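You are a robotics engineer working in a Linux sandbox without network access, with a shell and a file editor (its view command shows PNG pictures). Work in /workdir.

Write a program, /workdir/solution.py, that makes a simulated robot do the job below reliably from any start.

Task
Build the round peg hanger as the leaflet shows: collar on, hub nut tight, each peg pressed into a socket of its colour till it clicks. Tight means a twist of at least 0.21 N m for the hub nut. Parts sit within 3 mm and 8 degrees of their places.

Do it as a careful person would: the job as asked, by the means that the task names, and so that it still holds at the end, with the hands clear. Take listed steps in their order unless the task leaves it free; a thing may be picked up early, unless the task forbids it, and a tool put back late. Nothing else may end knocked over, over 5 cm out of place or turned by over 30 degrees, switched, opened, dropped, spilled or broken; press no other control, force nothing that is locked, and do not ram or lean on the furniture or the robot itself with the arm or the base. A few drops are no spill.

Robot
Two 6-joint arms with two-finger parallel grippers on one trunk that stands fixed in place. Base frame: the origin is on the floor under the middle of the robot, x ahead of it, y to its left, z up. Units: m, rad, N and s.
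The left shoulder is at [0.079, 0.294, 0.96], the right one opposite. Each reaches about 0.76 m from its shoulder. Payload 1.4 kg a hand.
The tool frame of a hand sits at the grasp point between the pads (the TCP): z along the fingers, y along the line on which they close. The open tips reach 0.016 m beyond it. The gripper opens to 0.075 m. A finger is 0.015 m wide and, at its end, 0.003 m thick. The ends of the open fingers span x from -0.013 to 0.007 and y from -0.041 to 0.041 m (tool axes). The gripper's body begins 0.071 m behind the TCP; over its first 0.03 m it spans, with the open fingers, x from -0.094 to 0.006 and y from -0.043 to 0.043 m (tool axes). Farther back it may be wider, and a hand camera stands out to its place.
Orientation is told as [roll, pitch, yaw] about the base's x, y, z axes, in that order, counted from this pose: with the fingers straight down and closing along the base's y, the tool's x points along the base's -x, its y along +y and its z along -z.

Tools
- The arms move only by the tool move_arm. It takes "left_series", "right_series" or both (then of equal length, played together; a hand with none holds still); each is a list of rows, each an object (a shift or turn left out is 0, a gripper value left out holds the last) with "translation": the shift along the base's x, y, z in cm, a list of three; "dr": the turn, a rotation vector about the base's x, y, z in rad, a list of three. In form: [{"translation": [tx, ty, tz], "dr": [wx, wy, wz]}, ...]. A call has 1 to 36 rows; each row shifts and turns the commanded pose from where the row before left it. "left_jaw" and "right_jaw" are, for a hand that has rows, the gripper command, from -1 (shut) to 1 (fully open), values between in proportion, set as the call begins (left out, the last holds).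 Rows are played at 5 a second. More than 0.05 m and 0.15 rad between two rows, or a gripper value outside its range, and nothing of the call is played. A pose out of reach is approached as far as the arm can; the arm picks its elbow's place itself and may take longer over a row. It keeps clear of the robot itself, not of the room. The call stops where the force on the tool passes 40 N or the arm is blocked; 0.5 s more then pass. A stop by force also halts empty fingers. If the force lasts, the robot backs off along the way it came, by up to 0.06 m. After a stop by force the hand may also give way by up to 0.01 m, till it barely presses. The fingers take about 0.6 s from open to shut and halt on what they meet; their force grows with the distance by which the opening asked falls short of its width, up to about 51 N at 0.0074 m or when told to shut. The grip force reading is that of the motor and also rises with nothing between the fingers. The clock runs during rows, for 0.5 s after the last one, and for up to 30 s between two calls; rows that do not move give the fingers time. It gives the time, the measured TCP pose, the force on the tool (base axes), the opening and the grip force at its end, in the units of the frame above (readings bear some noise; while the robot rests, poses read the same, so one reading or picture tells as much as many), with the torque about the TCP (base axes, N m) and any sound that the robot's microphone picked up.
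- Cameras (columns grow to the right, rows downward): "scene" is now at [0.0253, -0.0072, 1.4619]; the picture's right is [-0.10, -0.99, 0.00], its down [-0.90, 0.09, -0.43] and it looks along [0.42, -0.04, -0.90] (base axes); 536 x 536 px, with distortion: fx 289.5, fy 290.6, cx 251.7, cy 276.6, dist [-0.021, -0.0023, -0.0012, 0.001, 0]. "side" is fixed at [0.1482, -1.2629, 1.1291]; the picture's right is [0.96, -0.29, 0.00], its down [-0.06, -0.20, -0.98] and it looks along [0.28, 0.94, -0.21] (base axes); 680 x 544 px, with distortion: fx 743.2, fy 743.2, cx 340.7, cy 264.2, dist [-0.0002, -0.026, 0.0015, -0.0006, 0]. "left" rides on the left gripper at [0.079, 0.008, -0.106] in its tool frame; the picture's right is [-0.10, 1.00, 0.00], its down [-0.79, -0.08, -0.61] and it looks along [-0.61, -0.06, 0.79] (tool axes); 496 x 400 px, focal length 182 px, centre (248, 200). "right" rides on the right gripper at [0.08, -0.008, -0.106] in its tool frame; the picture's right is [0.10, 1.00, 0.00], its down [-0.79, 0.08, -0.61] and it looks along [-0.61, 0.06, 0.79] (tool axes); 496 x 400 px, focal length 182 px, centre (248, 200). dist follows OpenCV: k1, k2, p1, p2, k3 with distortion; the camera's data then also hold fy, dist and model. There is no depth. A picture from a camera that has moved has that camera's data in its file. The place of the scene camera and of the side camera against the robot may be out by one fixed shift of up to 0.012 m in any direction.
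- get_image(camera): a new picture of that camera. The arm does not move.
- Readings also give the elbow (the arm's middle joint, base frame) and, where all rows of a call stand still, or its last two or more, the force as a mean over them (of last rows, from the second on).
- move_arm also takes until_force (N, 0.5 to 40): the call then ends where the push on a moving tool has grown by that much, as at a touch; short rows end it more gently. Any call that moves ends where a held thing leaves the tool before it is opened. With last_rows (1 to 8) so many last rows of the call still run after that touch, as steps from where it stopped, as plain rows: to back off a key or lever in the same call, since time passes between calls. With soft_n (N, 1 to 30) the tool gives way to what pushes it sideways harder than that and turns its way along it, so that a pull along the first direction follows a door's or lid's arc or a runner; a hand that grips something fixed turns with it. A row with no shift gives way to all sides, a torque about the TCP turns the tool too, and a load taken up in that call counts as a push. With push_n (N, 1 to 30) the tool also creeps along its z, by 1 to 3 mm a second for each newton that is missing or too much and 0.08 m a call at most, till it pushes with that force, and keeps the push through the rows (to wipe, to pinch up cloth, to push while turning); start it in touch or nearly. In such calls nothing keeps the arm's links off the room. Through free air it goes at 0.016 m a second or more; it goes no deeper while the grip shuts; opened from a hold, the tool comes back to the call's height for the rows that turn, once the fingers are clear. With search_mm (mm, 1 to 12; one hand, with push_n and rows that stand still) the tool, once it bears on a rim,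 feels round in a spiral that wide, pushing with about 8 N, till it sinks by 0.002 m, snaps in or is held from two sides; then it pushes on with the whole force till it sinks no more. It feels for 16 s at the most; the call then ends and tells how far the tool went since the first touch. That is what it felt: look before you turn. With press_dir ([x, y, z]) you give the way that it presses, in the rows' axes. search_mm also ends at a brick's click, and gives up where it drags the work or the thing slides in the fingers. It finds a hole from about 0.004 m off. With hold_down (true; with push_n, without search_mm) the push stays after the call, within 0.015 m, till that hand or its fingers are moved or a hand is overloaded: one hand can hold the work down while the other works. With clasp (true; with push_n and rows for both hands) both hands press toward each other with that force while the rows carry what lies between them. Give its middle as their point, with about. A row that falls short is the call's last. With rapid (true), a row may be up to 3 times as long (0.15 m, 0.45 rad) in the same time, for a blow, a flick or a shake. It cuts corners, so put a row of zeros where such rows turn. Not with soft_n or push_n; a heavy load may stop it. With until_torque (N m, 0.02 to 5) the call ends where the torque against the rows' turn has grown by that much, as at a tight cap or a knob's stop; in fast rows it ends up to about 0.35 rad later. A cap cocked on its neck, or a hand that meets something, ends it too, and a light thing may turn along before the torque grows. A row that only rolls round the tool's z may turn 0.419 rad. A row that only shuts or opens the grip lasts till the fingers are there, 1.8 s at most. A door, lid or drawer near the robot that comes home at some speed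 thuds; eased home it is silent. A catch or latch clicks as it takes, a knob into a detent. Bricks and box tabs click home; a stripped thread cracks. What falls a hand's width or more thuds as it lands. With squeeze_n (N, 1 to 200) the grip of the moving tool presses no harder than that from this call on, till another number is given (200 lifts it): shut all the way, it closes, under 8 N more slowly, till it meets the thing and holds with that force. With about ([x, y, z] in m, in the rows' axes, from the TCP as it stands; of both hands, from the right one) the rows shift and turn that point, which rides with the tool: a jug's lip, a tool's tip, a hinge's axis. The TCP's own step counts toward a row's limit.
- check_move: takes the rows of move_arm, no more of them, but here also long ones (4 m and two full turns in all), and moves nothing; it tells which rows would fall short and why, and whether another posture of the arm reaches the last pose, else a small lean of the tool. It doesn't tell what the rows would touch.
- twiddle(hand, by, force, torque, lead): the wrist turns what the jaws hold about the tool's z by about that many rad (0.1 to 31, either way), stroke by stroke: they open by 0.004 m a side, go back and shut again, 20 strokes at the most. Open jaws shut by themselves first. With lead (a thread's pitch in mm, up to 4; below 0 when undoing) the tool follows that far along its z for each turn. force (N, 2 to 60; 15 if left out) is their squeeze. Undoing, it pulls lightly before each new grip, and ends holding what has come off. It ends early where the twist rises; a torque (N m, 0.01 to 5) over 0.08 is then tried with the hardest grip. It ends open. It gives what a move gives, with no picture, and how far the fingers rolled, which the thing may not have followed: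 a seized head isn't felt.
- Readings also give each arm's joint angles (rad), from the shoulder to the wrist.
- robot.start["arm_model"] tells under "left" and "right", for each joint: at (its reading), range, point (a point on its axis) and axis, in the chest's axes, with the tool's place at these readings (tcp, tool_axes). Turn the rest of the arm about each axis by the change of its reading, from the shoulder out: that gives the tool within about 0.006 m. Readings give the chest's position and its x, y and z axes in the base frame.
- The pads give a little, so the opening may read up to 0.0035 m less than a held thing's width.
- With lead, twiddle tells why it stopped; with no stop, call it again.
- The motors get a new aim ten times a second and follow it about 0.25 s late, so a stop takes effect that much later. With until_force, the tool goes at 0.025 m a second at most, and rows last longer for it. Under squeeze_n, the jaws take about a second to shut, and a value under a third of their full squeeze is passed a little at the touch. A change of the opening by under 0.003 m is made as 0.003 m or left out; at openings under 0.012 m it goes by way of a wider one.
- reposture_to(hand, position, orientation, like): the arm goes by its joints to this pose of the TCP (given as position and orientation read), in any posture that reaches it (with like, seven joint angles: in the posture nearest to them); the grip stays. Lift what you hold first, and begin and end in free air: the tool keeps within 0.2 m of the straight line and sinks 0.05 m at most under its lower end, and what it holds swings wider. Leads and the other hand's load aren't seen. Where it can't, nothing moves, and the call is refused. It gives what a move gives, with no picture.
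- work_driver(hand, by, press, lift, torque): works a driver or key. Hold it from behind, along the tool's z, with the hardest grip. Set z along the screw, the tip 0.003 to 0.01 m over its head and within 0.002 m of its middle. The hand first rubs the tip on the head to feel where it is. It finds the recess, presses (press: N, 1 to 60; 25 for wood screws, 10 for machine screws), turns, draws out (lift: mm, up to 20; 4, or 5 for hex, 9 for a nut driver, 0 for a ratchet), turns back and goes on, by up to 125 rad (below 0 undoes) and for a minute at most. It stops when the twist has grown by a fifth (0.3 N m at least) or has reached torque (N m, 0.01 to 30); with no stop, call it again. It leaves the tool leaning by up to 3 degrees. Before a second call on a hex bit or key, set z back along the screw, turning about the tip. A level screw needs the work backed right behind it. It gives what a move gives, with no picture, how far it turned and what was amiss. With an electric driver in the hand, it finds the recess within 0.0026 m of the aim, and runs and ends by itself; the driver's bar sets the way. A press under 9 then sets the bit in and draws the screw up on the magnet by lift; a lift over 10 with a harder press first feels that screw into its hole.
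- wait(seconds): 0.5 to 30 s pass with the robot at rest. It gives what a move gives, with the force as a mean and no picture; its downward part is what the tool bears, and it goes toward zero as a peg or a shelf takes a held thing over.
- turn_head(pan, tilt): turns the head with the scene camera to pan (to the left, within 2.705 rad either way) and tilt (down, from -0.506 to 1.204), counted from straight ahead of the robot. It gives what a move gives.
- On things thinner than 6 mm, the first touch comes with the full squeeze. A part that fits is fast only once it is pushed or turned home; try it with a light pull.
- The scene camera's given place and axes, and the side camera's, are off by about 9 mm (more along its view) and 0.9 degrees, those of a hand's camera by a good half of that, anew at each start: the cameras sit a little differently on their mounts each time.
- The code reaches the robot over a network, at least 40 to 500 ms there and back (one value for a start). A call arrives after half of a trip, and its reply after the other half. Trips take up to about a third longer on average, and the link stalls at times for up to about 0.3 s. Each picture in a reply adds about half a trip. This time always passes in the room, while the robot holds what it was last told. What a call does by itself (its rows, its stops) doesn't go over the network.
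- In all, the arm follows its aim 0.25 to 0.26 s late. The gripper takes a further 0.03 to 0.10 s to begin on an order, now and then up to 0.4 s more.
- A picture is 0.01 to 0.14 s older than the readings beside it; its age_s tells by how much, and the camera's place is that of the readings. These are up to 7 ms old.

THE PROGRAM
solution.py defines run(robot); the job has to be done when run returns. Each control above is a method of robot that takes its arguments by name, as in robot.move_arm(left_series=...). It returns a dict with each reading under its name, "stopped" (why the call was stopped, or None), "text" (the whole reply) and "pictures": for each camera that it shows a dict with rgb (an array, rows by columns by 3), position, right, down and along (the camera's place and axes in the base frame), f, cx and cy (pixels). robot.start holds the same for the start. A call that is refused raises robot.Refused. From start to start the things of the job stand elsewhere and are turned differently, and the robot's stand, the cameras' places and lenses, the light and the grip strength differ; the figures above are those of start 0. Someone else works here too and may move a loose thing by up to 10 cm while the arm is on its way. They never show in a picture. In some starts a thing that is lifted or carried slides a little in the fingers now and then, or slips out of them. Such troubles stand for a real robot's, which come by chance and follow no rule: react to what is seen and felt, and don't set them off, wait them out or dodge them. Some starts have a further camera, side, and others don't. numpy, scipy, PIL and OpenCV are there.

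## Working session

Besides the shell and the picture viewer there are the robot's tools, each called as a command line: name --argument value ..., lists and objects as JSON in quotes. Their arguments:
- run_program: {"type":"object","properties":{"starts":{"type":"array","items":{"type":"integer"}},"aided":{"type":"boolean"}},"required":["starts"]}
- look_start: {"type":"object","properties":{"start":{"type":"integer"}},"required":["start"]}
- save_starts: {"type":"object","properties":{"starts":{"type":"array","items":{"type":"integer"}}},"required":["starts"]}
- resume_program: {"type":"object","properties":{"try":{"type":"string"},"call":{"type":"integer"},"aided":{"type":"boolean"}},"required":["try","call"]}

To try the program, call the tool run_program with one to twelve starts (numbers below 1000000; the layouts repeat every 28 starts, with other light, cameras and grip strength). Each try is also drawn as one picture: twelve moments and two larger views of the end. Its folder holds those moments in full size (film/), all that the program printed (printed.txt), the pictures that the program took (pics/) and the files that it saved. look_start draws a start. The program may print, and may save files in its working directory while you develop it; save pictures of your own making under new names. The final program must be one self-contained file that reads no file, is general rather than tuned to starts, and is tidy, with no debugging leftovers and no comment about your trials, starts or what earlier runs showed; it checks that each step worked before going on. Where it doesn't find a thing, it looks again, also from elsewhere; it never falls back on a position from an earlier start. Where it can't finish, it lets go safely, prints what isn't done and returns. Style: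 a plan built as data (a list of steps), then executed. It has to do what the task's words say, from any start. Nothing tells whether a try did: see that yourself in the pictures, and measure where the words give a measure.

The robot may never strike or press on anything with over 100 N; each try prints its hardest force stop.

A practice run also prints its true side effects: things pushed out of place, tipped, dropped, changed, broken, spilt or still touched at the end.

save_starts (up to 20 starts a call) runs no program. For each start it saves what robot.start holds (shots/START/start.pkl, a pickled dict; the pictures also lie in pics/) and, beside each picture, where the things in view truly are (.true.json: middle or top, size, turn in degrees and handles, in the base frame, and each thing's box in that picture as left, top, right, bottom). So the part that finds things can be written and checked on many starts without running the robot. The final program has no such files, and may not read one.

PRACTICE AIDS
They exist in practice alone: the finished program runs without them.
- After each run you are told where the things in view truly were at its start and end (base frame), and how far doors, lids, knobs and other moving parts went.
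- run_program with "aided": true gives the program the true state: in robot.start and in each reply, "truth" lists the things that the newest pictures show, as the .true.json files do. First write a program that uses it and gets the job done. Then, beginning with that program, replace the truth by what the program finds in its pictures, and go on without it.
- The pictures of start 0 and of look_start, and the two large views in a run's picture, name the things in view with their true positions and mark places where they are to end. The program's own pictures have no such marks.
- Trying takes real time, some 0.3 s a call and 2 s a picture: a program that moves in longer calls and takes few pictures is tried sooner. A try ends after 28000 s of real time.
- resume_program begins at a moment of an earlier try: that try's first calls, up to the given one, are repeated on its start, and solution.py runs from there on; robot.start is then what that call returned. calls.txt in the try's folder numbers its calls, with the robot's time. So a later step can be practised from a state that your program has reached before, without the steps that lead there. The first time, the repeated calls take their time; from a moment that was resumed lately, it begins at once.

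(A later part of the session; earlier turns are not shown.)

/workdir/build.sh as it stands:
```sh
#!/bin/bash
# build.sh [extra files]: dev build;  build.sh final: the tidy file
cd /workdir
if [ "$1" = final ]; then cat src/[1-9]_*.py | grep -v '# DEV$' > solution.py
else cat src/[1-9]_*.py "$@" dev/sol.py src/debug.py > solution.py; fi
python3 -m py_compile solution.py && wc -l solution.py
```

```bash
cd /workdir && cat src/4_work.py src/6_plan.py
```

```text
# ---------------------------------------------------------------- what is where

FREE, FLAT = [0.03] * 3 + [0.1] * 3, np.array([1, 1, 1e-3, 1e-3, 1e-3, 1])
WIDE_REACHES, CLOSE_REACHES = (8, 6, 4, 2.5, 2, 2), (4, 3, 2, 2)
SEARCH = grid(spread(0.19, 0.004), spread(0.52, 0.004), [0.005]).reshape(len(spread(0.19, 0.004)), -1, 3)
POOR_FIT, FAIR_FIT = 0.33, 0.45
Guess = namedtuple('Guess', 'fit pose')
fit_of = attrgetter('fit')


def at_rest(shape, turned, spot):
    """The pose of a part that is let down with its middle over a spot of the bench."""
    T = shift([*spot[:2], 0]) @ turned @ shift(-shape.middle)
    P = apply(T, np.vstack([points for _, points in shape.solids(np.zeros(3), False)]))
    return up((floor_at(P) - P[:, 2]).max()) @ T


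class Part:
    """A part, what it is on (the bench, the wheel, an arm, or None while that isn't known) and its pose there.

    It is sunk while it is in a hole or on the stud, has a seat once that is its own, and is done once it is home there.
    It was pushed if the hand felt it go home. Its doubts count the reasons to think that the hand holds it askew.
    Its trail lists the holes in which it may stand if it gets lost.
    """

    def __init__(self, kind, on=None, pose=None):
        self.kind, self.shape, self.pushed, self.done, self.doubts = kind, SHAPES[kind], False, False, 0
        self.trail = []
        self.put(on, pose, sunk=on is not None)

    def put(self, on, pose=None, sunk=False, seat=None):
        self.on, self.pose, self.sunk, self.seat = on, copy.copy(pose), sunk, seat

    def askew(self):
        """Whether it has to be laid down and taken anew before it is fitted."""
        return self.doubts >= self.shape.patience

    def tip(self):
        """The end that goes in first, in the frame of what it is on."""
        return apply(self.pose, self.shape.tip)

    def play(self):
        """How far its pose may be out."""
        if isinstance(self.shape, Ring):
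            return [1e-6, 1e-6, 0.002, 1e-6, 1e-6, 1e-6] if self.sunk else [0.003] * 3 + [0.05, 0.05, 1e-6]
        return [0.001, 0.001, 0.002, 0.03, 0.03, 0.1] if self.sunk else [0.002] * 3 + [0.04] * 3


class Sight:
    """A picture and the poses fitted to it: the bench in the camera's frame, the wheel on the bench, and some parts."""

    def __init__(self, work, view, bench, parts=(), arm=None):
        self.work, self.view, self.parts, self.arm = work, view, list(parts), arm
        self.poses = [bench, work.wheel] + [part.pose for part in parts]
        self.found = self.sought = np.zeros(len(self.poses))

    def scene(self, poses):
        wheel = poses[0] @ poses[1]
        holders = {'bench': (poses[0], [0]), 'wheel': (wheel, [0, 1])}
        if self.arm:
            holders[self.arm] = (self.arm.mount, [])
        frames = [poses[0], wheel] + [holders[part.on][0] @ pose for part, pose in zip(self.parts, poses[2:])]
        standing, held = [((solids, wheel, [0, 1]), solids[0][1][-1, 2]) for solids in STUD], []
        for part in self.work.parts:
            if part.on in holders:
                T, blocks = holders[part.on]
                if part in self.parts:
                    block = 2 + self.parts.index(part)
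                    T, blocks = frames[block], blocks + [block]
                else:
                    T, blocks = T @ part.pose, [] if part.kind == 'white' or part.on == 'wheel' else blocks
                thing = (part.shape.solids(inv(T)[:3, 3], part.sunk), T, blocks)
                (held if part.on is self.arm else standing).append((thing, part.pose[2, 3] + part.shape.top))
        eye, to_bench = inv(poses[0])[:3, 3], inv(poses[0])
        standing.sort(key=lambda entry: 0.05 * entry[1] - norm((to_bench @ entry[0][1])[:2, 3] - eye[:2]))
        things = [(BENCH, poses[0], [0]), (WHEEL, wheel, [0, 1])] + [thing for thing, _ in standing + held]
        if self.arm:
            things += [(finger_solids(self.arm.width), self.arm.mount, []), (HAND_BODY, self.arm.mount, [])]
        return things + [(PLATE, inv(self.view.told), [])], frames

    def tool(self):
        """Where the picture puts the tool, in the base frame."""
        return self.work.bench @ inv(self.poses[0]) @ self.arm.mount

    def paint(self):
        return Painting(self.view, self.scene(self.poses)[0])

    def balance(self):
        self.view.balance(self.paint().materials() == CODE['mat'])

    def fit(self, reaches, wheel=0.002):
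        sigmas = [FREE, FLAT * [wheel, wheel, wheel, 1e-3, 1e-3, 10 * wheel]] + [part.play() for part in self.parts]
        self.poses, self.found, self.sought = fit_poses(self.view, self.scene, self.poses, sigmas, reaches)

    def support(self, *blocks):
        """The share of their edges that the picture bears out."""
        return self.found[list(blocks)].sum() / (self.sought[list(blocks)].sum() + 3)

    def sound(self, both, each):
        """Whether the picture bears out the bench and the wheel, as far as it shows them."""
        return bool(self.support(0, 1) > both) and all(self.support(b) > each or self.sought[b] < 80 for b in (0, 1))

    def match(self, block, frame, stages):
        return match_colours(self.view, self.scene(self.poses)[0], block, self.poses[0] @ up(0.005), frame, stages)

    def seek_camera(self):
        """Turns the camera till the model's colours lie on the picture's."""
        step = 3 / self.view.f
        stages = [grid([0], [0], [0], spread(0.15, step), spread(0.15, step), spread(0.1, 0.05)),
                  grid([0], [0], [0], spread(step, step / 2), spread(step, step / 2), spread(0.024, 0.012))]
        self.poses[0] = self.match(0, np.eye(4), stages) @ self.poses[0]

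    def seek_wheel(self, distance):
        """Shifts and turns the wheel till its colours lie on the picture's."""
        stages = [planar(distance, 0.006, [0]), planar(0.004, 0.002, spread(np.pi / 2, 0.03))]
        self.poses[1] = self.poses[1] @ self.match(1, self.poses[0] @ self.poses[1], stages)

    def alone(self, shape, T, sunk=False):
        """The picture around one part at T (camera frame), and the things to paint there."""
        return (self.view.window(apply(T, shape.middle), shape.surround + 0.035),
                [(shape.solids(inv(T)[:3, 3], sunk), T, [0]), (finger_solids(self.arm.width), self.arm.mount, [])])

    def slid(self, shape, frame, pose, shifts, sunk=False):
        """A part's pose in a frame (camera frame) after the one of the shifts that fits the picture best."""
        fits = match_shape(*self.alone(shape, frame @ pose, sunk), frame, shifts)
        return Guess(fits.max(), shift(shifts[fits.argmax()]) @ pose)

    def hides(self, part):
        """Whether the robot's plate is, or nearly is, between the camera and a part."""
        middle = apply(self.view.told @ self.poses[0] @ part.pose, part.shape.middle)
        return plate_gap(np.linspace(self.view.told[:3, 3], middle, 60)).min() < 0.006

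    def follow(self, part):
        """The pose of a loose part that may have shifted a little on the bench."""
        near = self.slid(part.shape, self.poses[0], part.pose, lattice(0.008, 0.008, 0, 0.001))
        return self.slid(part.shape, self.poses[0], near.pose, lattice(0.001, 0.001, 0, 0.00025))

    def in_hand(self, part):
        """The pose of a held part if it sits as it was taken, but for a shift toward one finger, and if it has slid between them.

        The picture tells little along its line of sight, so a long slide has to fit the better.
        """
        def best(pose, angles, *shifts):
            return max((self.slid(part.shape, self.arm.mount, ry(a) @ pose, lattice(*shifts)) for a in angles), key=fit_of)
        near = best(part.pose, spread(0.075, 0.025), 0, 0.003, 0, 0.00025)
        aside = shift((near.pose - part.pose)[:3, 3] * [0, isinstance(part.shape, Peg) and near.fit > POOR_FIT + 0.05, 0]) @ part.pose
        fit, slid = best(best(aside, spread(0.9, 0.05), 0.012, 0, 0.012, 0.001).pose, spread(0.045, 0.015), 0.003, 0.0005, 0.003, 0.0005)
        note('in hand %.2f %.2f' % (near.fit, fit), untwist(slid @ inv(part.pose))[[0, 2, 4]] * 1000, 'aside %.1f' % ((aside - part.pose)[1, 3] * 1000))  # DEV
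        return Guess(near.fit, aside), Guess(fit - 12 * norm((slid @ inv(aside))[:3, 3]), slid)

    def in_hole(self, part, heights):
        """The pose of a part in a rack or on the wheel at the one of the heights that fits best."""
        frame = self.poses[0] @ self.poses[1] if part.on == 'wheel' else self.poses[0]
        shifts = lattice(0.0004, 0.0004, 0.001, 0.0004)
        return max((self.slid(part.shape, frame, up(z - part.pose[2, 3]) @ part.pose, shifts, True) for z in heights), key=fit_of)

    def bare_tops(self):
        """The pixels where the model has the bare mat, the bare table, and nothing at all."""
        painting = Painting(self.view, self.scene(self.poses)[0][:-1])
        return painting.materials() == CODE['mat'], painting.solid[::2, ::2] == 1, painting.solid[::2, ::2] == 0

    def contrast(self, shape):
        """For each place of the search grid, how much more it has a part's colour than all around it."""
        red, yellow, bright = np.moveaxis(self.view.look, -1, 0)
        toward = {'black': -bright, 'white': bright, 'orange': np.maximum(red, 0), 'red': np.maximum(red, 0),
                  'yellow': np.maximum(yellow, 0), 'blue': np.maximum(-yellow, 0)}[shape.material].astype(np.float32)
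        mat, table, _ = tops = self.bare_tops()
        for top, sampled in ((mat, mat), (~mat, table)):
            toward[top] -= np.median(toward[sampled]) if sampled.any() else 0
        if shape.material in ('black', 'white'):
            toward = np.minimum(toward, toward * ramp(np.hypot(red, yellow), 0.09, 0.05))
        bare = cv2.erode(sum(tops).astype(np.float32), np.ones((3, 3)))
        P = apply(self.poses[0], SEARCH.reshape(-1, 3))
        across = np.cross(P, [0, 1, 0])
        axes = np.stack([across, np.cross(P, across)], 1)
        axes /= norm(axes, axis=2, keepdims=True)

        def around(radius, count):
            points = P[:, None] + radius * apply(rz(circle(count)), [1, 0, 0])[:, :2] @ axes
            uv = np.where(points[..., 2:] > NEAR, self.view.pixels(points), -9)
            return sample(toward, uv), sample(bare, uv) > 0.5
        (inner, bare_inner), (outer, bare_outer) = around(shape.core, 8), around(shape.surround, 12)
        inside = (inner * bare_inner).sum(1) / np.maximum(bare_inner.sum(1), 1)
        outside = np.sort(np.where(bare_outer, outer, -9), 1)[:, -3:].mean(1)
        score = np.where((bare_inner.sum(1) > 2) & (bare_outer.sum(1) > 4), inside - outside, 0) * np.sqrt(bare_inner.mean(1))
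        return cv2.GaussianBlur(score.reshape(SEARCH.shape[:2]), (0, 0), 0.7)

    def roundness(self):
        """For each place of the search grid, how well the picture shows the collar's top there: a rim around a dark, grey bore."""
        bare = cv2.erode(sum(self.bare_tops()).astype(np.float32), np.ones((3, 3)))
        P = apply(self.poses[0], cv2.resize(SEARCH, None, fx=4, fy=4) * [1, 1, 0] + [0, 0, RING_HEIGHT])
        uv = np.where(P[..., 2:] > NEAR, self.view.pixels(P), -9)
        bright = cv2.GaussianBlur(np.sqrt(self.view.rgb.mean(2)), (0, 0), 0.5)
        slope, way = (cv2.Sobel(image, -1, 1, 0) + 1j * cv2.Sobel(image, -1, 0, 1) for image in (bright, sample(bright, uv)))
        power = np.abs(slope) ** 2
        edge = sample(bare * power / (power + 6 * np.median(power) + 1e-6), uv)
        offsets = np.add.outer(1j * spread(18, 1), spread(18, 1))

        def along_circle(weight, radius, order):
            band = np.exp(-0.5 * ((np.abs(offsets) - radius) / 0.6) ** 2)
            return np.maximum(0, sum(cv2.filter2D(weight * wave(order * np.angle(way)), -1, band * wave(order * np.angle(offsets)))
                                     for wave in (np.cos, np.sin))) / band.sum()
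        grey = sample(ramp(norm(self.view.look[..., :2], axis=2), 0.12, 0.07), uv)
        score = np.sqrt(along_circle(edge, 15, 2) * along_circle(edge * grey, 4.3, 1))
        return cv2.dilate(score, np.ones((4, 4)))[2::4, 2::4]


def make_out(sights, shape, spot):
    """The pose near a spot of the bench at which a loose part fits the pictures best, and how well (0 to 1)."""
    eyes = np.array([inv(sight.poses[0])[:3, 3] for sight in sights])
    first, last = eyes[[0, -1]] - spot
    one_sided = first @ last > 0.8 * norm(first) * norm(last)

    def crossed(turned):
        apart = [sight.slid(shape, sight.poses[0], at_rest(shape, turned, spot), lattice(0.02, 0.02, 0, 0.0012)) for sight in sights]
        middles = np.array([apply(guess.pose, shape.middle) for guess in apart])
        rays = (middles - eyes) / norm(middles - eyes, axis=1, keepdims=True)
        across = np.eye(3) - rays[:, :, None] * rays[:, None] + np.diag([0, 0, 1 if one_sided else 0.01])
        middle = np.linalg.solve(across.sum(0), np.einsum('kij,kj->i', across, middles))
        return Guess(np.mean([guess.fit for guess in apart]), shift(middle) @ turned @ shift(-shape.middle))

    def slid(T, reach, step, rests):
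        shifts = lattice(reach, reach, 0 if rests else reach, step)
        fits = np.mean([match_shape(*sight.alone(shape, sight.poses[0] @ T), sight.poses[0], shifts) for sight in sights], 0)
        return Guess(fits.max(), shift(shifts[fits.argmax()]) @ T)

    def refined(guess):
        T, flat = guess.pose, abs(guess.pose[2, 2]) > 0.9999
        if flat or one_sided:
            T = slid(at_rest(shape, shift(-T[:3, 3]) @ T, apply(T, shape.middle)), 0.006, 0.001, True).pose
        for angle in () if flat else (0.15, 0.1, 0.05, 0.025):
            turns = shift(shape.middle) @ twist(angle * np.vstack([np.eye(6)[3:], -np.eye(6)[3:], np.zeros(6)])) @ shift(-shape.middle)
            T = max((slid(T @ R, 0.002, 0.0007, one_sided) for R in turns), key=fit_of).pose
        fit, T = slid(T, 0.001, 0.00025, flat or one_sided)
        tint = max(match_tint(*sight.alone(shape, sight.poses[0] @ T), shape.material) for sight in sights)
        return Guess((fit + shape.favour(T)) * tint, T)
    guesses = sorted(map(crossed, shape.found_in), key=lambda guess: guess.fit + shape.favour(guess.pose))
    return max(map(refined, guesses[-6:]), key=fit_of)


def likely_spots(sights, kind):
    """Places on the bench where a part of this kind may lie, the likeliest first."""
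    score = np.zeros(SEARCH.shape[:2])
    for sight in sights:
        score += sight.contrast(SHAPES[kind])
        if kind == 'collar':
            score += 0.5 * np.maximum(sight.roundness() - 0.35, 0)
    peaks = (score == cv2.dilate(score, np.ones((15, 15)))) & (score > 0.015)
    likely_spots.scores = np.sort(score[peaks])[::-1]  # DEV
    return SEARCH[peaks][np.argsort(-score[peaks])]


class Work:
    """The bench (mat and racks) in the base frame, the wheel on it, and the parts."""

    def __init__(self):
        self.bench, self.wheel = shift([0.45, 0, 0.75]), np.eye(4)
        self.parts = [Part('collar'), Part('nut')]

    def frame(self, on):
        return self.bench if on == 'bench' else self.bench @ self.wheel if on == 'wheel' else on.tool()

    def where(self, part):
        return self.frame(part.on) @ part.pose

    def find_bench(self, view):
        """Finds the wheel and the mat in a picture of the head's camera."""
        sight = Sight(self, view, inv(view.told) @ self.bench)
        sight.poses[0] = sight.poses[0] @ sight.match(1, sight.poses[0], [planar(0.3, 0.008, [0]), planar(0.008, 0.002, [0])])
        sight.poses[0] = sight.poses[0] @ sight.match(0, sight.poses[0], [planar(0, 1, spread(0.8, 0.02))])
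        sight.balance()
        sight.seek_wheel(0.012)
        sight.fit((5, 4, 3, 2, 2, 2), wheel=0.01)
        sight.balance()
        return sight

    def read_racks(self, sight):
        """Lists the pegs in the racks by their colours; there is one for each socket."""
        eye = inv(sight.poses[0])[:3, 3]
        order = np.argsort(-norm(RACK_HOLES[:, :2, 3] - eye[:2], axis=1))
        painting = Painting(sight.view, [(SHAPES['red'].body[3:], sight.poses[0] @ RACK_HOLES[i], [i]) for i in order])
        looks = [sight.view.look[painting.moved_by(i)] for i in range(len(RACK_HOLES))]
        shares = [[0 if colour == 'white' else likeness(look, colour).sum() / (len(look) + 5) for colour, _ in SOCKETS] for look in looks]
        self.parts += [Part(SOCKETS[j][0], 'bench', RACK_HOLES[i]) for i, j in zip(*linear_sum_assignment(shares, maximize=True))]
# ---------------------------------------------------------------- choosing how to hold a part

TILTS = np.radians(np.r_[-180:-80:10, -80:80:5, 80:180:10])
BACKDROP_X = 0.178


def hold_at(height, face, tilt, pad):
    """The tool's pose in a part's frame, with a point of the pads on the part's axis."""
    return up(height) @ rz(face) @ ry(-np.asarray(tilt)) @ DOWN @ shift(-pad)


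def holds_of(shape):
    """The ways to hold a part, and how awkward each one is in itself."""
    pad, face, tilt = grid(range(len(shape.pads)), shape.faces, TILTS).T
    return (hold_at(shape.grip_z, face, tilt, shape.pads[pad.astype(int)]),
            np.minimum(0.5 * ((tilt - shape.easy_tilt) / 0.6) ** 2, 3) + (face != 0) + 4 * pad)


def pinch(margin, least, wanted):
    """A cost that is nothing with a wide margin, 1 with the least one and endless beyond."""
    return np.where(margin < least, np.inf, ramp(margin, wanted, least) ** 2)


def box_gap(ends, points):
    return np.maximum(ends[0] - points, points - ends[1]).max(-1)


plate_gap = partial(box_gap, PLATE_ENDS)


def body_gap(arm, points):
    """How far points of a hand are from the robot's base and from the other arm."""
    columns = [np.maximum(norm(points[..., :2] - arm_base(hand)[:2], axis=-1) - COLUMN_RADIUS * (1 if hand == arm.hand else 2),
                          points[..., 2] - COLUMN_Z) for hand in SIDE]
    return np.min(columns + [plate_gap(points)], axis=0)


class Room:
    """What a hand has to keep clear of."""

    def __init__(self, work, without=None):
        self.bench = work.bench
        balls = [apply(work.bench, BENCH_BALLS), apply(work.frame('wheel'), WHEEL_BALLS)]
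        balls += [apply(work.where(part), part.shape.balls) for part in work.parts if part.on in ('bench', 'wheel') and part is not without]
        self.balls, self.tops = cKDTree(np.vstack(balls)), np.array([some[some[:, 2].argmax()] for some in balls])

    def gaps(self, points):
        """For points in the base frame, the gap to the things around and the one to the top below."""
        P = apply(inv(self.bench), points)
        x, _, z = np.moveaxis(P, -1, 0)
        things = self.balls.query(points, distance_upper_bound=0.04)[0] - BALL
        backdrop = np.maximum(BACKDROP_X - x, (z - 0.06 - 1.5 * (x - BACKDROP_X)) / 1.8)
        return np.minimum(things, backdrop), z - floor_at(P)

    def cost(self, arm, T, opening, force=0.0, rise=0.03):
        """How tight it is for an arm to stand at each of these tool poses, to press there and to rise from there."""
        shape, T = T.shape[:-2], T.reshape(-1, 4, 4)
        q, spare = arm.motors(T)
        cost = (pinch(np.minimum(spare, arm.motors(up(rise) @ T)[1]), 0.003, 0.04)
                + pinch(np.minimum(q - LOW, HIGH - q).min(1), 0.1, 0.35))
        ok = np.flatnonzero(cost < np.inf)
        hand = hand_points(arm.hand, opening)
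        cost[ok] += np.where((T[ok, 2, :3] @ hand.T).min(1) + T[ok, 2, 3] < self.bench[2, 3] + 2 * TABLE_Z, np.inf, 0)
        ok = np.flatnonzero(cost < np.inf)
        pressing = q[ok] + arm.give(q[ok], force, np.array([0, 0, 0.03]))
        cost[ok] += (2 * pinch(body_gap(arm, apply(forward(arm.hand, pressing), hand)).min(1), 0.002, 0.03)
                     + pinch(np.minimum(pressing - LOW, HIGH - pressing).min(1), 0.03, 0.1))
        ok = np.flatnonzero(cost < np.inf)
        things, floor = self.gaps(apply(T[ok], hand))
        floor = (floor - 0.002 * (hand[:, 2] < -0.02)).min(1)
        things = np.minimum(things.min(1), box_gap(BODY_ENDS, apply(inv(T[ok]), self.tops)).min(1) - BALL / 2)
        cost[ok] += (2 * ramp(things, 0.018, 0.0015) ** 2 + ramp(floor, 0.003, 0.0005) ** 2
                     + 80 * pinch(np.minimum(things, floor + 0.001), -0.004, 0.0015))
        for failed in arm.failed_at:
            cost[ok] += 5 * ramp(norm(apply(T[ok], hand[::9]) - apply(failed, hand[::9]), axis=2).mean(1), 0.04, 0) ** 2
        return cost.reshape(shape)

    def view_cost(self, eyes, spot, earlier):
        """How badly a spot shows from each of these places: hidden, from too steep or too flat, or as in an earlier sight."""
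        ends = apply(self.bench, disc(0.012, 0.004, 0.016, *spot[:2], sides=4) + [0, 0, floor_at(spot)])
        lines = eyes[:, None] - ends
        lines /= norm(lines, axis=2, keepdims=True)
        points = ends[:, None] + lines[:, :, None] * np.arange(0.004, 0.18, 0.008)[:, None]
        hidden = (np.min([*self.gaps(points), plate_gap(points)], axis=0) < 0).any(2)
        cost = 6 * hidden.mean(1) + ((np.arccos(lines[:, 0, 2]) - 0.65) / 0.4) ** 2
        for sight in earlier:
            line = (self.bench @ inv(sight.poses[0]))[:3, 3] - ends[0]
            cost += 5 * ramp(lines[:, 0] @ line / norm(line), 0.3, 1)
        return cost

    def best_spins(self, arm, shape, places, holds, force=0.0, watched=True):
        """For each place of a part and each hold: the least cost over the turns that leave the part alike, and that turn."""
        places = np.array(places)
        T = places[:, None, None] @ shape.spins[:, None] @ holds
        cost = self.cost(arm, T, shape.opening, force)
        if watched:
            ok = np.nonzero(cost < np.inf)
            eyes, spots = apply(T[ok], CAMERA[arm.hand]), apply(places, shape.middle / 2)[ok[0]]
            line = eyes + (spots - eyes) * np.linspace(0, 0.75, 16)[:, None, None]
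            cost[ok] += 2 * ramp(np.minimum(self.gaps(line)[0], plate_gap(line)).min(0), 0.005, -0.003)
        return cost.min(1), shape.spins[cost.argmin(1)]
```

```bash
cd /workdir && cat src/5_arm.py; cat dev/sol.py; cat src/debug.py
```

```text
# ---------------------------------------------------------------- moving an arm

STIFFNESS = np.array([80.0, 80, 80, 10, 10, 10])
# A joint's give under load, in the motor and behind it; and how far friction holds it back.
GIVE = 1 / STIFFNESS + 1 / np.array([2000.0, 2000, 2000, 80, 80, 80])
LAG = np.array([4.0, 11, 10, 6, 7, 6]) / 1000
BACKLASH = np.array([0.004, 0, 0, 0, 0, 0])
ROW_SHIFT, ROW_TURN, MOST_ROWS = 0.046, 0.14, 36
SPARE_STRETCH, BLOCKED = 0.003, 0.010


class Arm:
    """One arm: its command (aim), its readings (q) and what its camera has told about their error."""

    def __init__(self, robot, hand):
        self.robot, self.hand = robot, hand
        self.take(robot.start)
        self.aim, self.in_step, self.opening, self.heard = self.q.copy(), False, FULL_OPENING, ''
        self.lag, self.way = np.array([LAG, LAG]), np.zeros(6)
        self.offset, self.bend, self.checked, self.failed_at = np.zeros(3), np.zeros(6), False, []
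        self.mount = self.told_mount = inv(View(robot.start['pictures'][hand]).told) @ read_pose(robot.start, hand)

    def take(self, reply):
        self.reply = reply
        self.q = read_joints(reply, self.hand)
        self.width = reply[self.hand + '_width']

    def view(self):
        return View(self.robot.get_image(camera=self.hand)['pictures'][self.hand])

    def fit_mount(self, view):
        """How far the camera sits off its told place on the hand, from the open fingers' outline, and how far to trust that."""
        def scene(poses):
            return [(finger_solids(self.width), poses[0], [0]), (HAND_BODY, poses[0], [])], poses
        steps = spread(0.0135, 0.0015)
        start = self.told_mount @ match_outline(view, scene([self.told_mount])[0], 0, self.told_mount, grid(steps, steps, steps, [0], [0], [0]))[0]
        (mount,), found, sought = fit_poses(view, scene, [start], [[0.004] * 3 + [0.002] * 3], (3, 2.5, 2, 2), [self.told_mount])
        return untwist(inv(self.told_mount) @ mount), (found[0] / (sought[0] + 1)) ** 8

    def find_mount(self):
        fits, weights = zip(self.fit_mount(View(self.robot.start['pictures'][self.hand])), self.fit_mount(self.view()))
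        note('mounts', np.array(fits)[:, :3].ravel() * 1000, np.array(weights) ** .125 * 100)  # DEV
        self.mount = self.told_mount @ twist(np.average(fits, axis=0, weights=np.add(weights, 1e-9)))

    def tool(self, q=None):
        """The tool's true pose."""
        return shift(self.offset) @ forward(self.hand, (self.q if q is None else q) + self.bend)

    def motors(self, T):
        """The readings at which the tool truly is at T, and the stretch that is then left over."""
        q, spare = inverse(self.hand, shift(-self.offset) @ T, SPARE_STRETCH)
        return q - self.bend, spare

    def correct(self, T):
        """Takes in that the tool truly is at T."""
        forearm = joint_frames(self.hand, self.q * [1, 1, 1, 0, 0, 0])[-1]
        self.bend[3:] = wrist_angles(inv(forearm) @ T @ inv(FLANGE)) - self.q[3:]
        self.offset = self.offset + T[:3, 3] - self.tool()[:3, 3]
        self.checked = True

    def give(self, q, force, point):
        """How far the commands must lead the joints for a point of the tool to press down with this force."""
        return -force * jacobian(self.hand, q + self.bend, point)[..., 2] * GIVE

    def light_force(self, depth, point):
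        """The force that would sink a point of the tool this far if nothing bore it."""
        return depth / (jacobian(self.hand, self.q + self.bend, point)[:, 2] ** 2 @ GIVE)

    def play(self, aims, opening=None, check=False):
        """Plays joint commands as rows, and raises Trouble if they would not be, or were not, followed to the end.

        An arm that is out of step is on its way out of a trouble, and may fall short.
        """
        self.opening = self.opening if opening is None else opening
        steps, last, self.heard = [], self.aim, ''
        for aim in np.clip(aims, LOW + 0.02, HIGH - 0.02):
            x = step_between(forward(self.hand, last), forward(self.hand, aim))
            count = int(max(norm(x[:3]) / ROW_SHIFT, norm(x[3:]) / ROW_TURN)) + 1
            steps += list(np.linspace(last, aim, count + 1)[1:])
            last = aim
        for i in range(0, len(steps), MOST_ROWS):
            some = steps[i:i + MOST_ROWS]
            poses = forward(self.hand, np.array([self.aim] + some))
            rows = {self.hand + '_series': [{'translation': (100 * x[:3]).tolist(), 'dr': x[3:].tolist()} for x in map(step_between, poses, poses[1:])]}
            if check and any('fall short' in key for key in self.robot.check_move(**rows)):
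                raise Trouble('the %s arm has no room to press there' % self.hand)
            self.take(self.robot.move_arm(**rows, **{self.hand + '_jaw': 2 * self.opening / FULL_OPENING - 1}))
            self.aim = some[-1]
            self.heard += self.reply.get('heard', '')
            fault = self.reply['stopped'] or next((key for key in self.reply if 'out of reach' in key), None)
            if fault and (self.in_step or self.reply['stopped']):
                self.aim, self.in_step = self.q.copy(), False
                raise Trouble(fault)

    def grip(self):
        self.play([self.aim] * 3, 0)

    def let_go(self, opening):
        """Opens the fingers, but first takes any load off the arm, which would else spring forward."""
        if norm(step_between(forward(self.hand, self.q), forward(self.hand, self.aim))[:3]) > 0.018:
            self.play([self.q] * 2)
        self.play([self.q] * 3, opening)

    def twist_felt(self):
        return self.reply[self.hand + '_ft_torque'][2]

    def jump(self, T):
        """Goes to a pose by the joints, which also puts the robot's command in step with the aim."""
        q = self.motors(T)[0]
        T = forward(self.hand, q)
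        angles = Rotation.from_matrix((T @ DOWN)[:3, :3]).as_euler('xyz')
        self.take(self.robot.reposture_to(hand=self.hand, position=T[:3, 3].tolist(), orientation=angles.tolist()))
        self.aim, self.in_step = (self.q.copy(), False) if self.reply['stopped'] else (q, True)

    def line(self, A, B, step, straight=True):
        """Tool poses along a move that starts and ends gently: straight, or as the joints swing."""
        qa, qb = self.motors(A)[0], self.motors(B)[0]
        count = int(1.4 * max(norm(B[:3, 3] - A[:3, 3]) / step, np.abs(qb - qa)[3:].max() / 0.13)) + 1
        t = np.arange(1, count + 1)[:, None] / count
        t = t - 0.4 * np.sin(2 * np.pi * t) / (2 * np.pi)
        poses = self.tool(qa + (qb - qa) * t)
        if straight:
            poses[:, :3, 3] = A[:3, 3] + (B[:3, 3] - A[:3, 3]) * t
        return poses

    def led(self, path):
        """Commands for a path of joint angles. A joint that moves is led by what its friction holds back; one that rests is eased."""
        aims, last = [], self.q
        for q in path:
            moves = np.abs(q - last) > 0.0004
            self.way, last = np.where(moves, np.sign(q - last), self.way), np.where(moves, q, last)
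            aims.append(q + self.way * (np.where(self.way > 0, self.lag[1], self.lag[0]) - 0.7 * LAG * (last == self.q)))
        return np.array(aims)

    def glide(self, path, opening=None):
        """Follows a path of joint angles through free air, and learns the friction from where it ends."""
        moved = np.abs(np.array(path) - self.q).max(0) > 0.001
        self.play(self.led(path), opening)
        for j in np.flatnonzero(moved):
            side = int(self.way[j] > 0)
            seen = np.clip(self.way[j] * (self.aim[j] - self.q[j]), -0.7 * LAG[j], 2.8 * LAG[j])
            self.lag[side, j] += 0.7 * (seen - self.lag[side, j])

    def follow(self, path, opening=None):
        """Follows a path of tool poses. Where it would graze the robot's plate, it bulges out ahead."""
        paths = self.motors(shift(grid(np.arange(0, 0.031, 0.002), [0], [0]))[:, None] @ path)[0]
        gaps = plate_gap(apply(forward(self.hand, paths), hand_points(self.hand, max(self.opening, opening or 0)))).min(-1)
        enough = np.where(np.arange(len(path)) < len(path) - 1, 0.008, 0.001)
        self.glide(paths[np.minimum(gaps, enough).argmax(0), np.arange(len(path))], opening)

    def travel(self, poses, opening=None, step=0.04):
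        self.follow(np.vstack([self.line(A, B, step) for A, B in zip([self.tool()] + poses, poses)]), opening)

    def miss(self, T, point):
        return apply(T, point) - apply(self.tool(), point)

    def nudge(self, T, point):
        """One short move that brings a point of the tool to where T puts it. Joints that would do more harm than good stay put."""
        goal = self.motors(T)[0]
        J = jacobian(self.hand, goal + self.bend, point) / [0.0003, 0.0003, 0.001, 0.02, 0.02, 0.03]
        used = np.array(list(itertools.product((0, 1), repeat=6)))
        A = used[:, :, None] * J
        left = (goal - self.q) @ J
        steps = np.linalg.solve(A @ A.swapaxes(1, 2) + np.eye(6), (A @ left)[..., None])[..., 0]
        doubt = np.where(np.sign(steps) == self.way, 0.15 * LAG, 0.35 * LAG + BACKLASH) * used
        step = steps[np.argmin(((steps @ J - left) ** 2).sum(1) + doubt ** 2 @ (J ** 2).sum(1))]
        count = int(norm(self.miss(T, point)) / 0.012) + 1
        self.glide(np.linspace(self.q, self.q + step, count + 1)[1:])

    def settle(self, T, point):
        """Nudges till a point of the tool is near where T puts it. The longer that takes, the less near will do."""
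        last = np.zeros(3)
        for tries in range(8):
            miss = self.miss(T, point)
            if norm(miss) < 0.0016 + 0.00012 * tries ** 2:
                return
            if miss @ last > BLOCKED ** 2:
                break
            self.nudge(T, point)
            note('nudge', miss * 1000, '->', self.miss(T, point) * 1000)  # DEV
            last = miss
        raise Trouble('something keeps the %s hand from its place' % self.hand)

    def slant(self, point):
        """How a point of the tool shifts, and the joints turn, for each metre that the shoulder alone lifts it."""
        shifts = jacobian(self.hand, self.q + self.bend, point)[1, :3]
        return shifts / shifts[2], np.eye(6)[1] / shifts[2]

    def press(self, poses, forces, point):
        """Moves through tool poses while a point of the tool bears down with the given forces."""
        path = self.motors(np.array(poses))[0]
        self.play(self.led(path) + self.give(path, np.reshape(forces, (-1, 1)), point), check=np.max(forces) > 10)


import sys, types, pickle
_m = sys.modules['sol'] = types.ModuleType('sol')
for _n, _c in list(globals().items()):
    if isinstance(_c, type) and _c.__module__ == Trouble.__module__ and _c is not Trouble:
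        setattr(_m, _n, _c)
for _c in list(vars(_m).values()):
    if isinstance(_c, type):
        _c.__module__ = 'sol'
import pickle, copy, time, sys
np.set_printoptions(precision=1, suppress=True, linewidth=250)
DBG = dict(calls=0, t=0.0, pics=0, sights=[], moves=[], lines=[], t0=time.time())


def note(*a):
    DBG['lines'].append('%3d %5.0f ' % (DBG['calls'], DBG['t']) + ' '.join(str(x) for x in a))


def keep(sight):
    view, sight.view = sight.view, None
    DBG['sights'].append((DBG['calls'], view.number, pickle.dumps(sight)))
    sight.view = view


def _state(self):
    return {k: v for k, v in self.__dict__.items() if k not in ('robot', 'reply', 'sights')}


Arm.__getstate__ = _state
Job.__getstate__ = _state
_view_init = View.__init__


def _init(self, picture):
    _view_init(self, picture)
    self.number = picture.get('number')


View.__init__ = _init
DBG['pictures'] = {}


class Spy:
    def __init__(self, robot):
        self._r, self.start, self.Refused = robot, robot.start, robot.Refused

    def __getattr__(self, name):
        def call(**k):
            DBG['calls'] += 1
            r = getattr(self._r, name)(**k)
            DBG['t'] = r.get('t', DBG['t'])
            for p in (r.get('pictures') or {}).values():
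                p['number'] = DBG['calls']
                DBG['pictures'][DBG['calls']] = {a: b for a, b in p.items() if a != 'rgb'}
            if 'truth' in r:
                DBG.setdefault('truth', {})[DBG['calls']] = r['truth']
            extra = {a: b for a, b in r.items() if a not in self.start and 'mean force' not in a and a != 'taken' and a != 'stops so far' and 'allow a turn' not in a and a not in ('truth',)}
            if extra and name != 'check_move':
                note('reply', name, extra)
            return r
        return call


_play = Arm.play


def _logged(self, aims, opening=None, check=False):
    q0, a0 = self.q.copy(), self.aim.copy()
    try:
        _play(self, aims, opening, check)
    finally:
        DBG['moves'].append(dict(call=DBG['calls'], hand=self.hand, q0=q0, a0=a0, aims=np.array(aims), q=self.q.copy(), width=self.width, who=sys._getframe(1).f_code.co_name,
                                 lag=self.lag.copy(), force=self.reply[self.hand + '_wrist_force'], torque=self.reply[self.hand + '_ft_torque'], t=self.reply['t']))


Arm.play = _logged
_run = run


def run(robot):
    try:
        _run(Spy(robot))
    finally:
        open('notes.txt', 'w').write('\n'.join(DBG['lines']) + '\n')
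        pickle.dump({k: v for k, v in DBG.items()}, open('log.pkl', 'wb'))
        print('calls', DBG['calls'], 'sim s', DBG['t'], 'real s', round(time.time() - DBG['t0']))
```

```bash
cd /workdir && rm -rf src_027 && cp -r src src_027 && ./build.sh && free -m && nproc && df -h /workdir | tail -1 && du -sh runs
```

```text
1916 solution.py
               total        used        free      shared  buff/cache   available
Mem:            3984         407        3125          13         702        3577
Swap:              0           0           0
2
/dev/vda        252G  6.3G   75G   8% /
4.7G	runs
```

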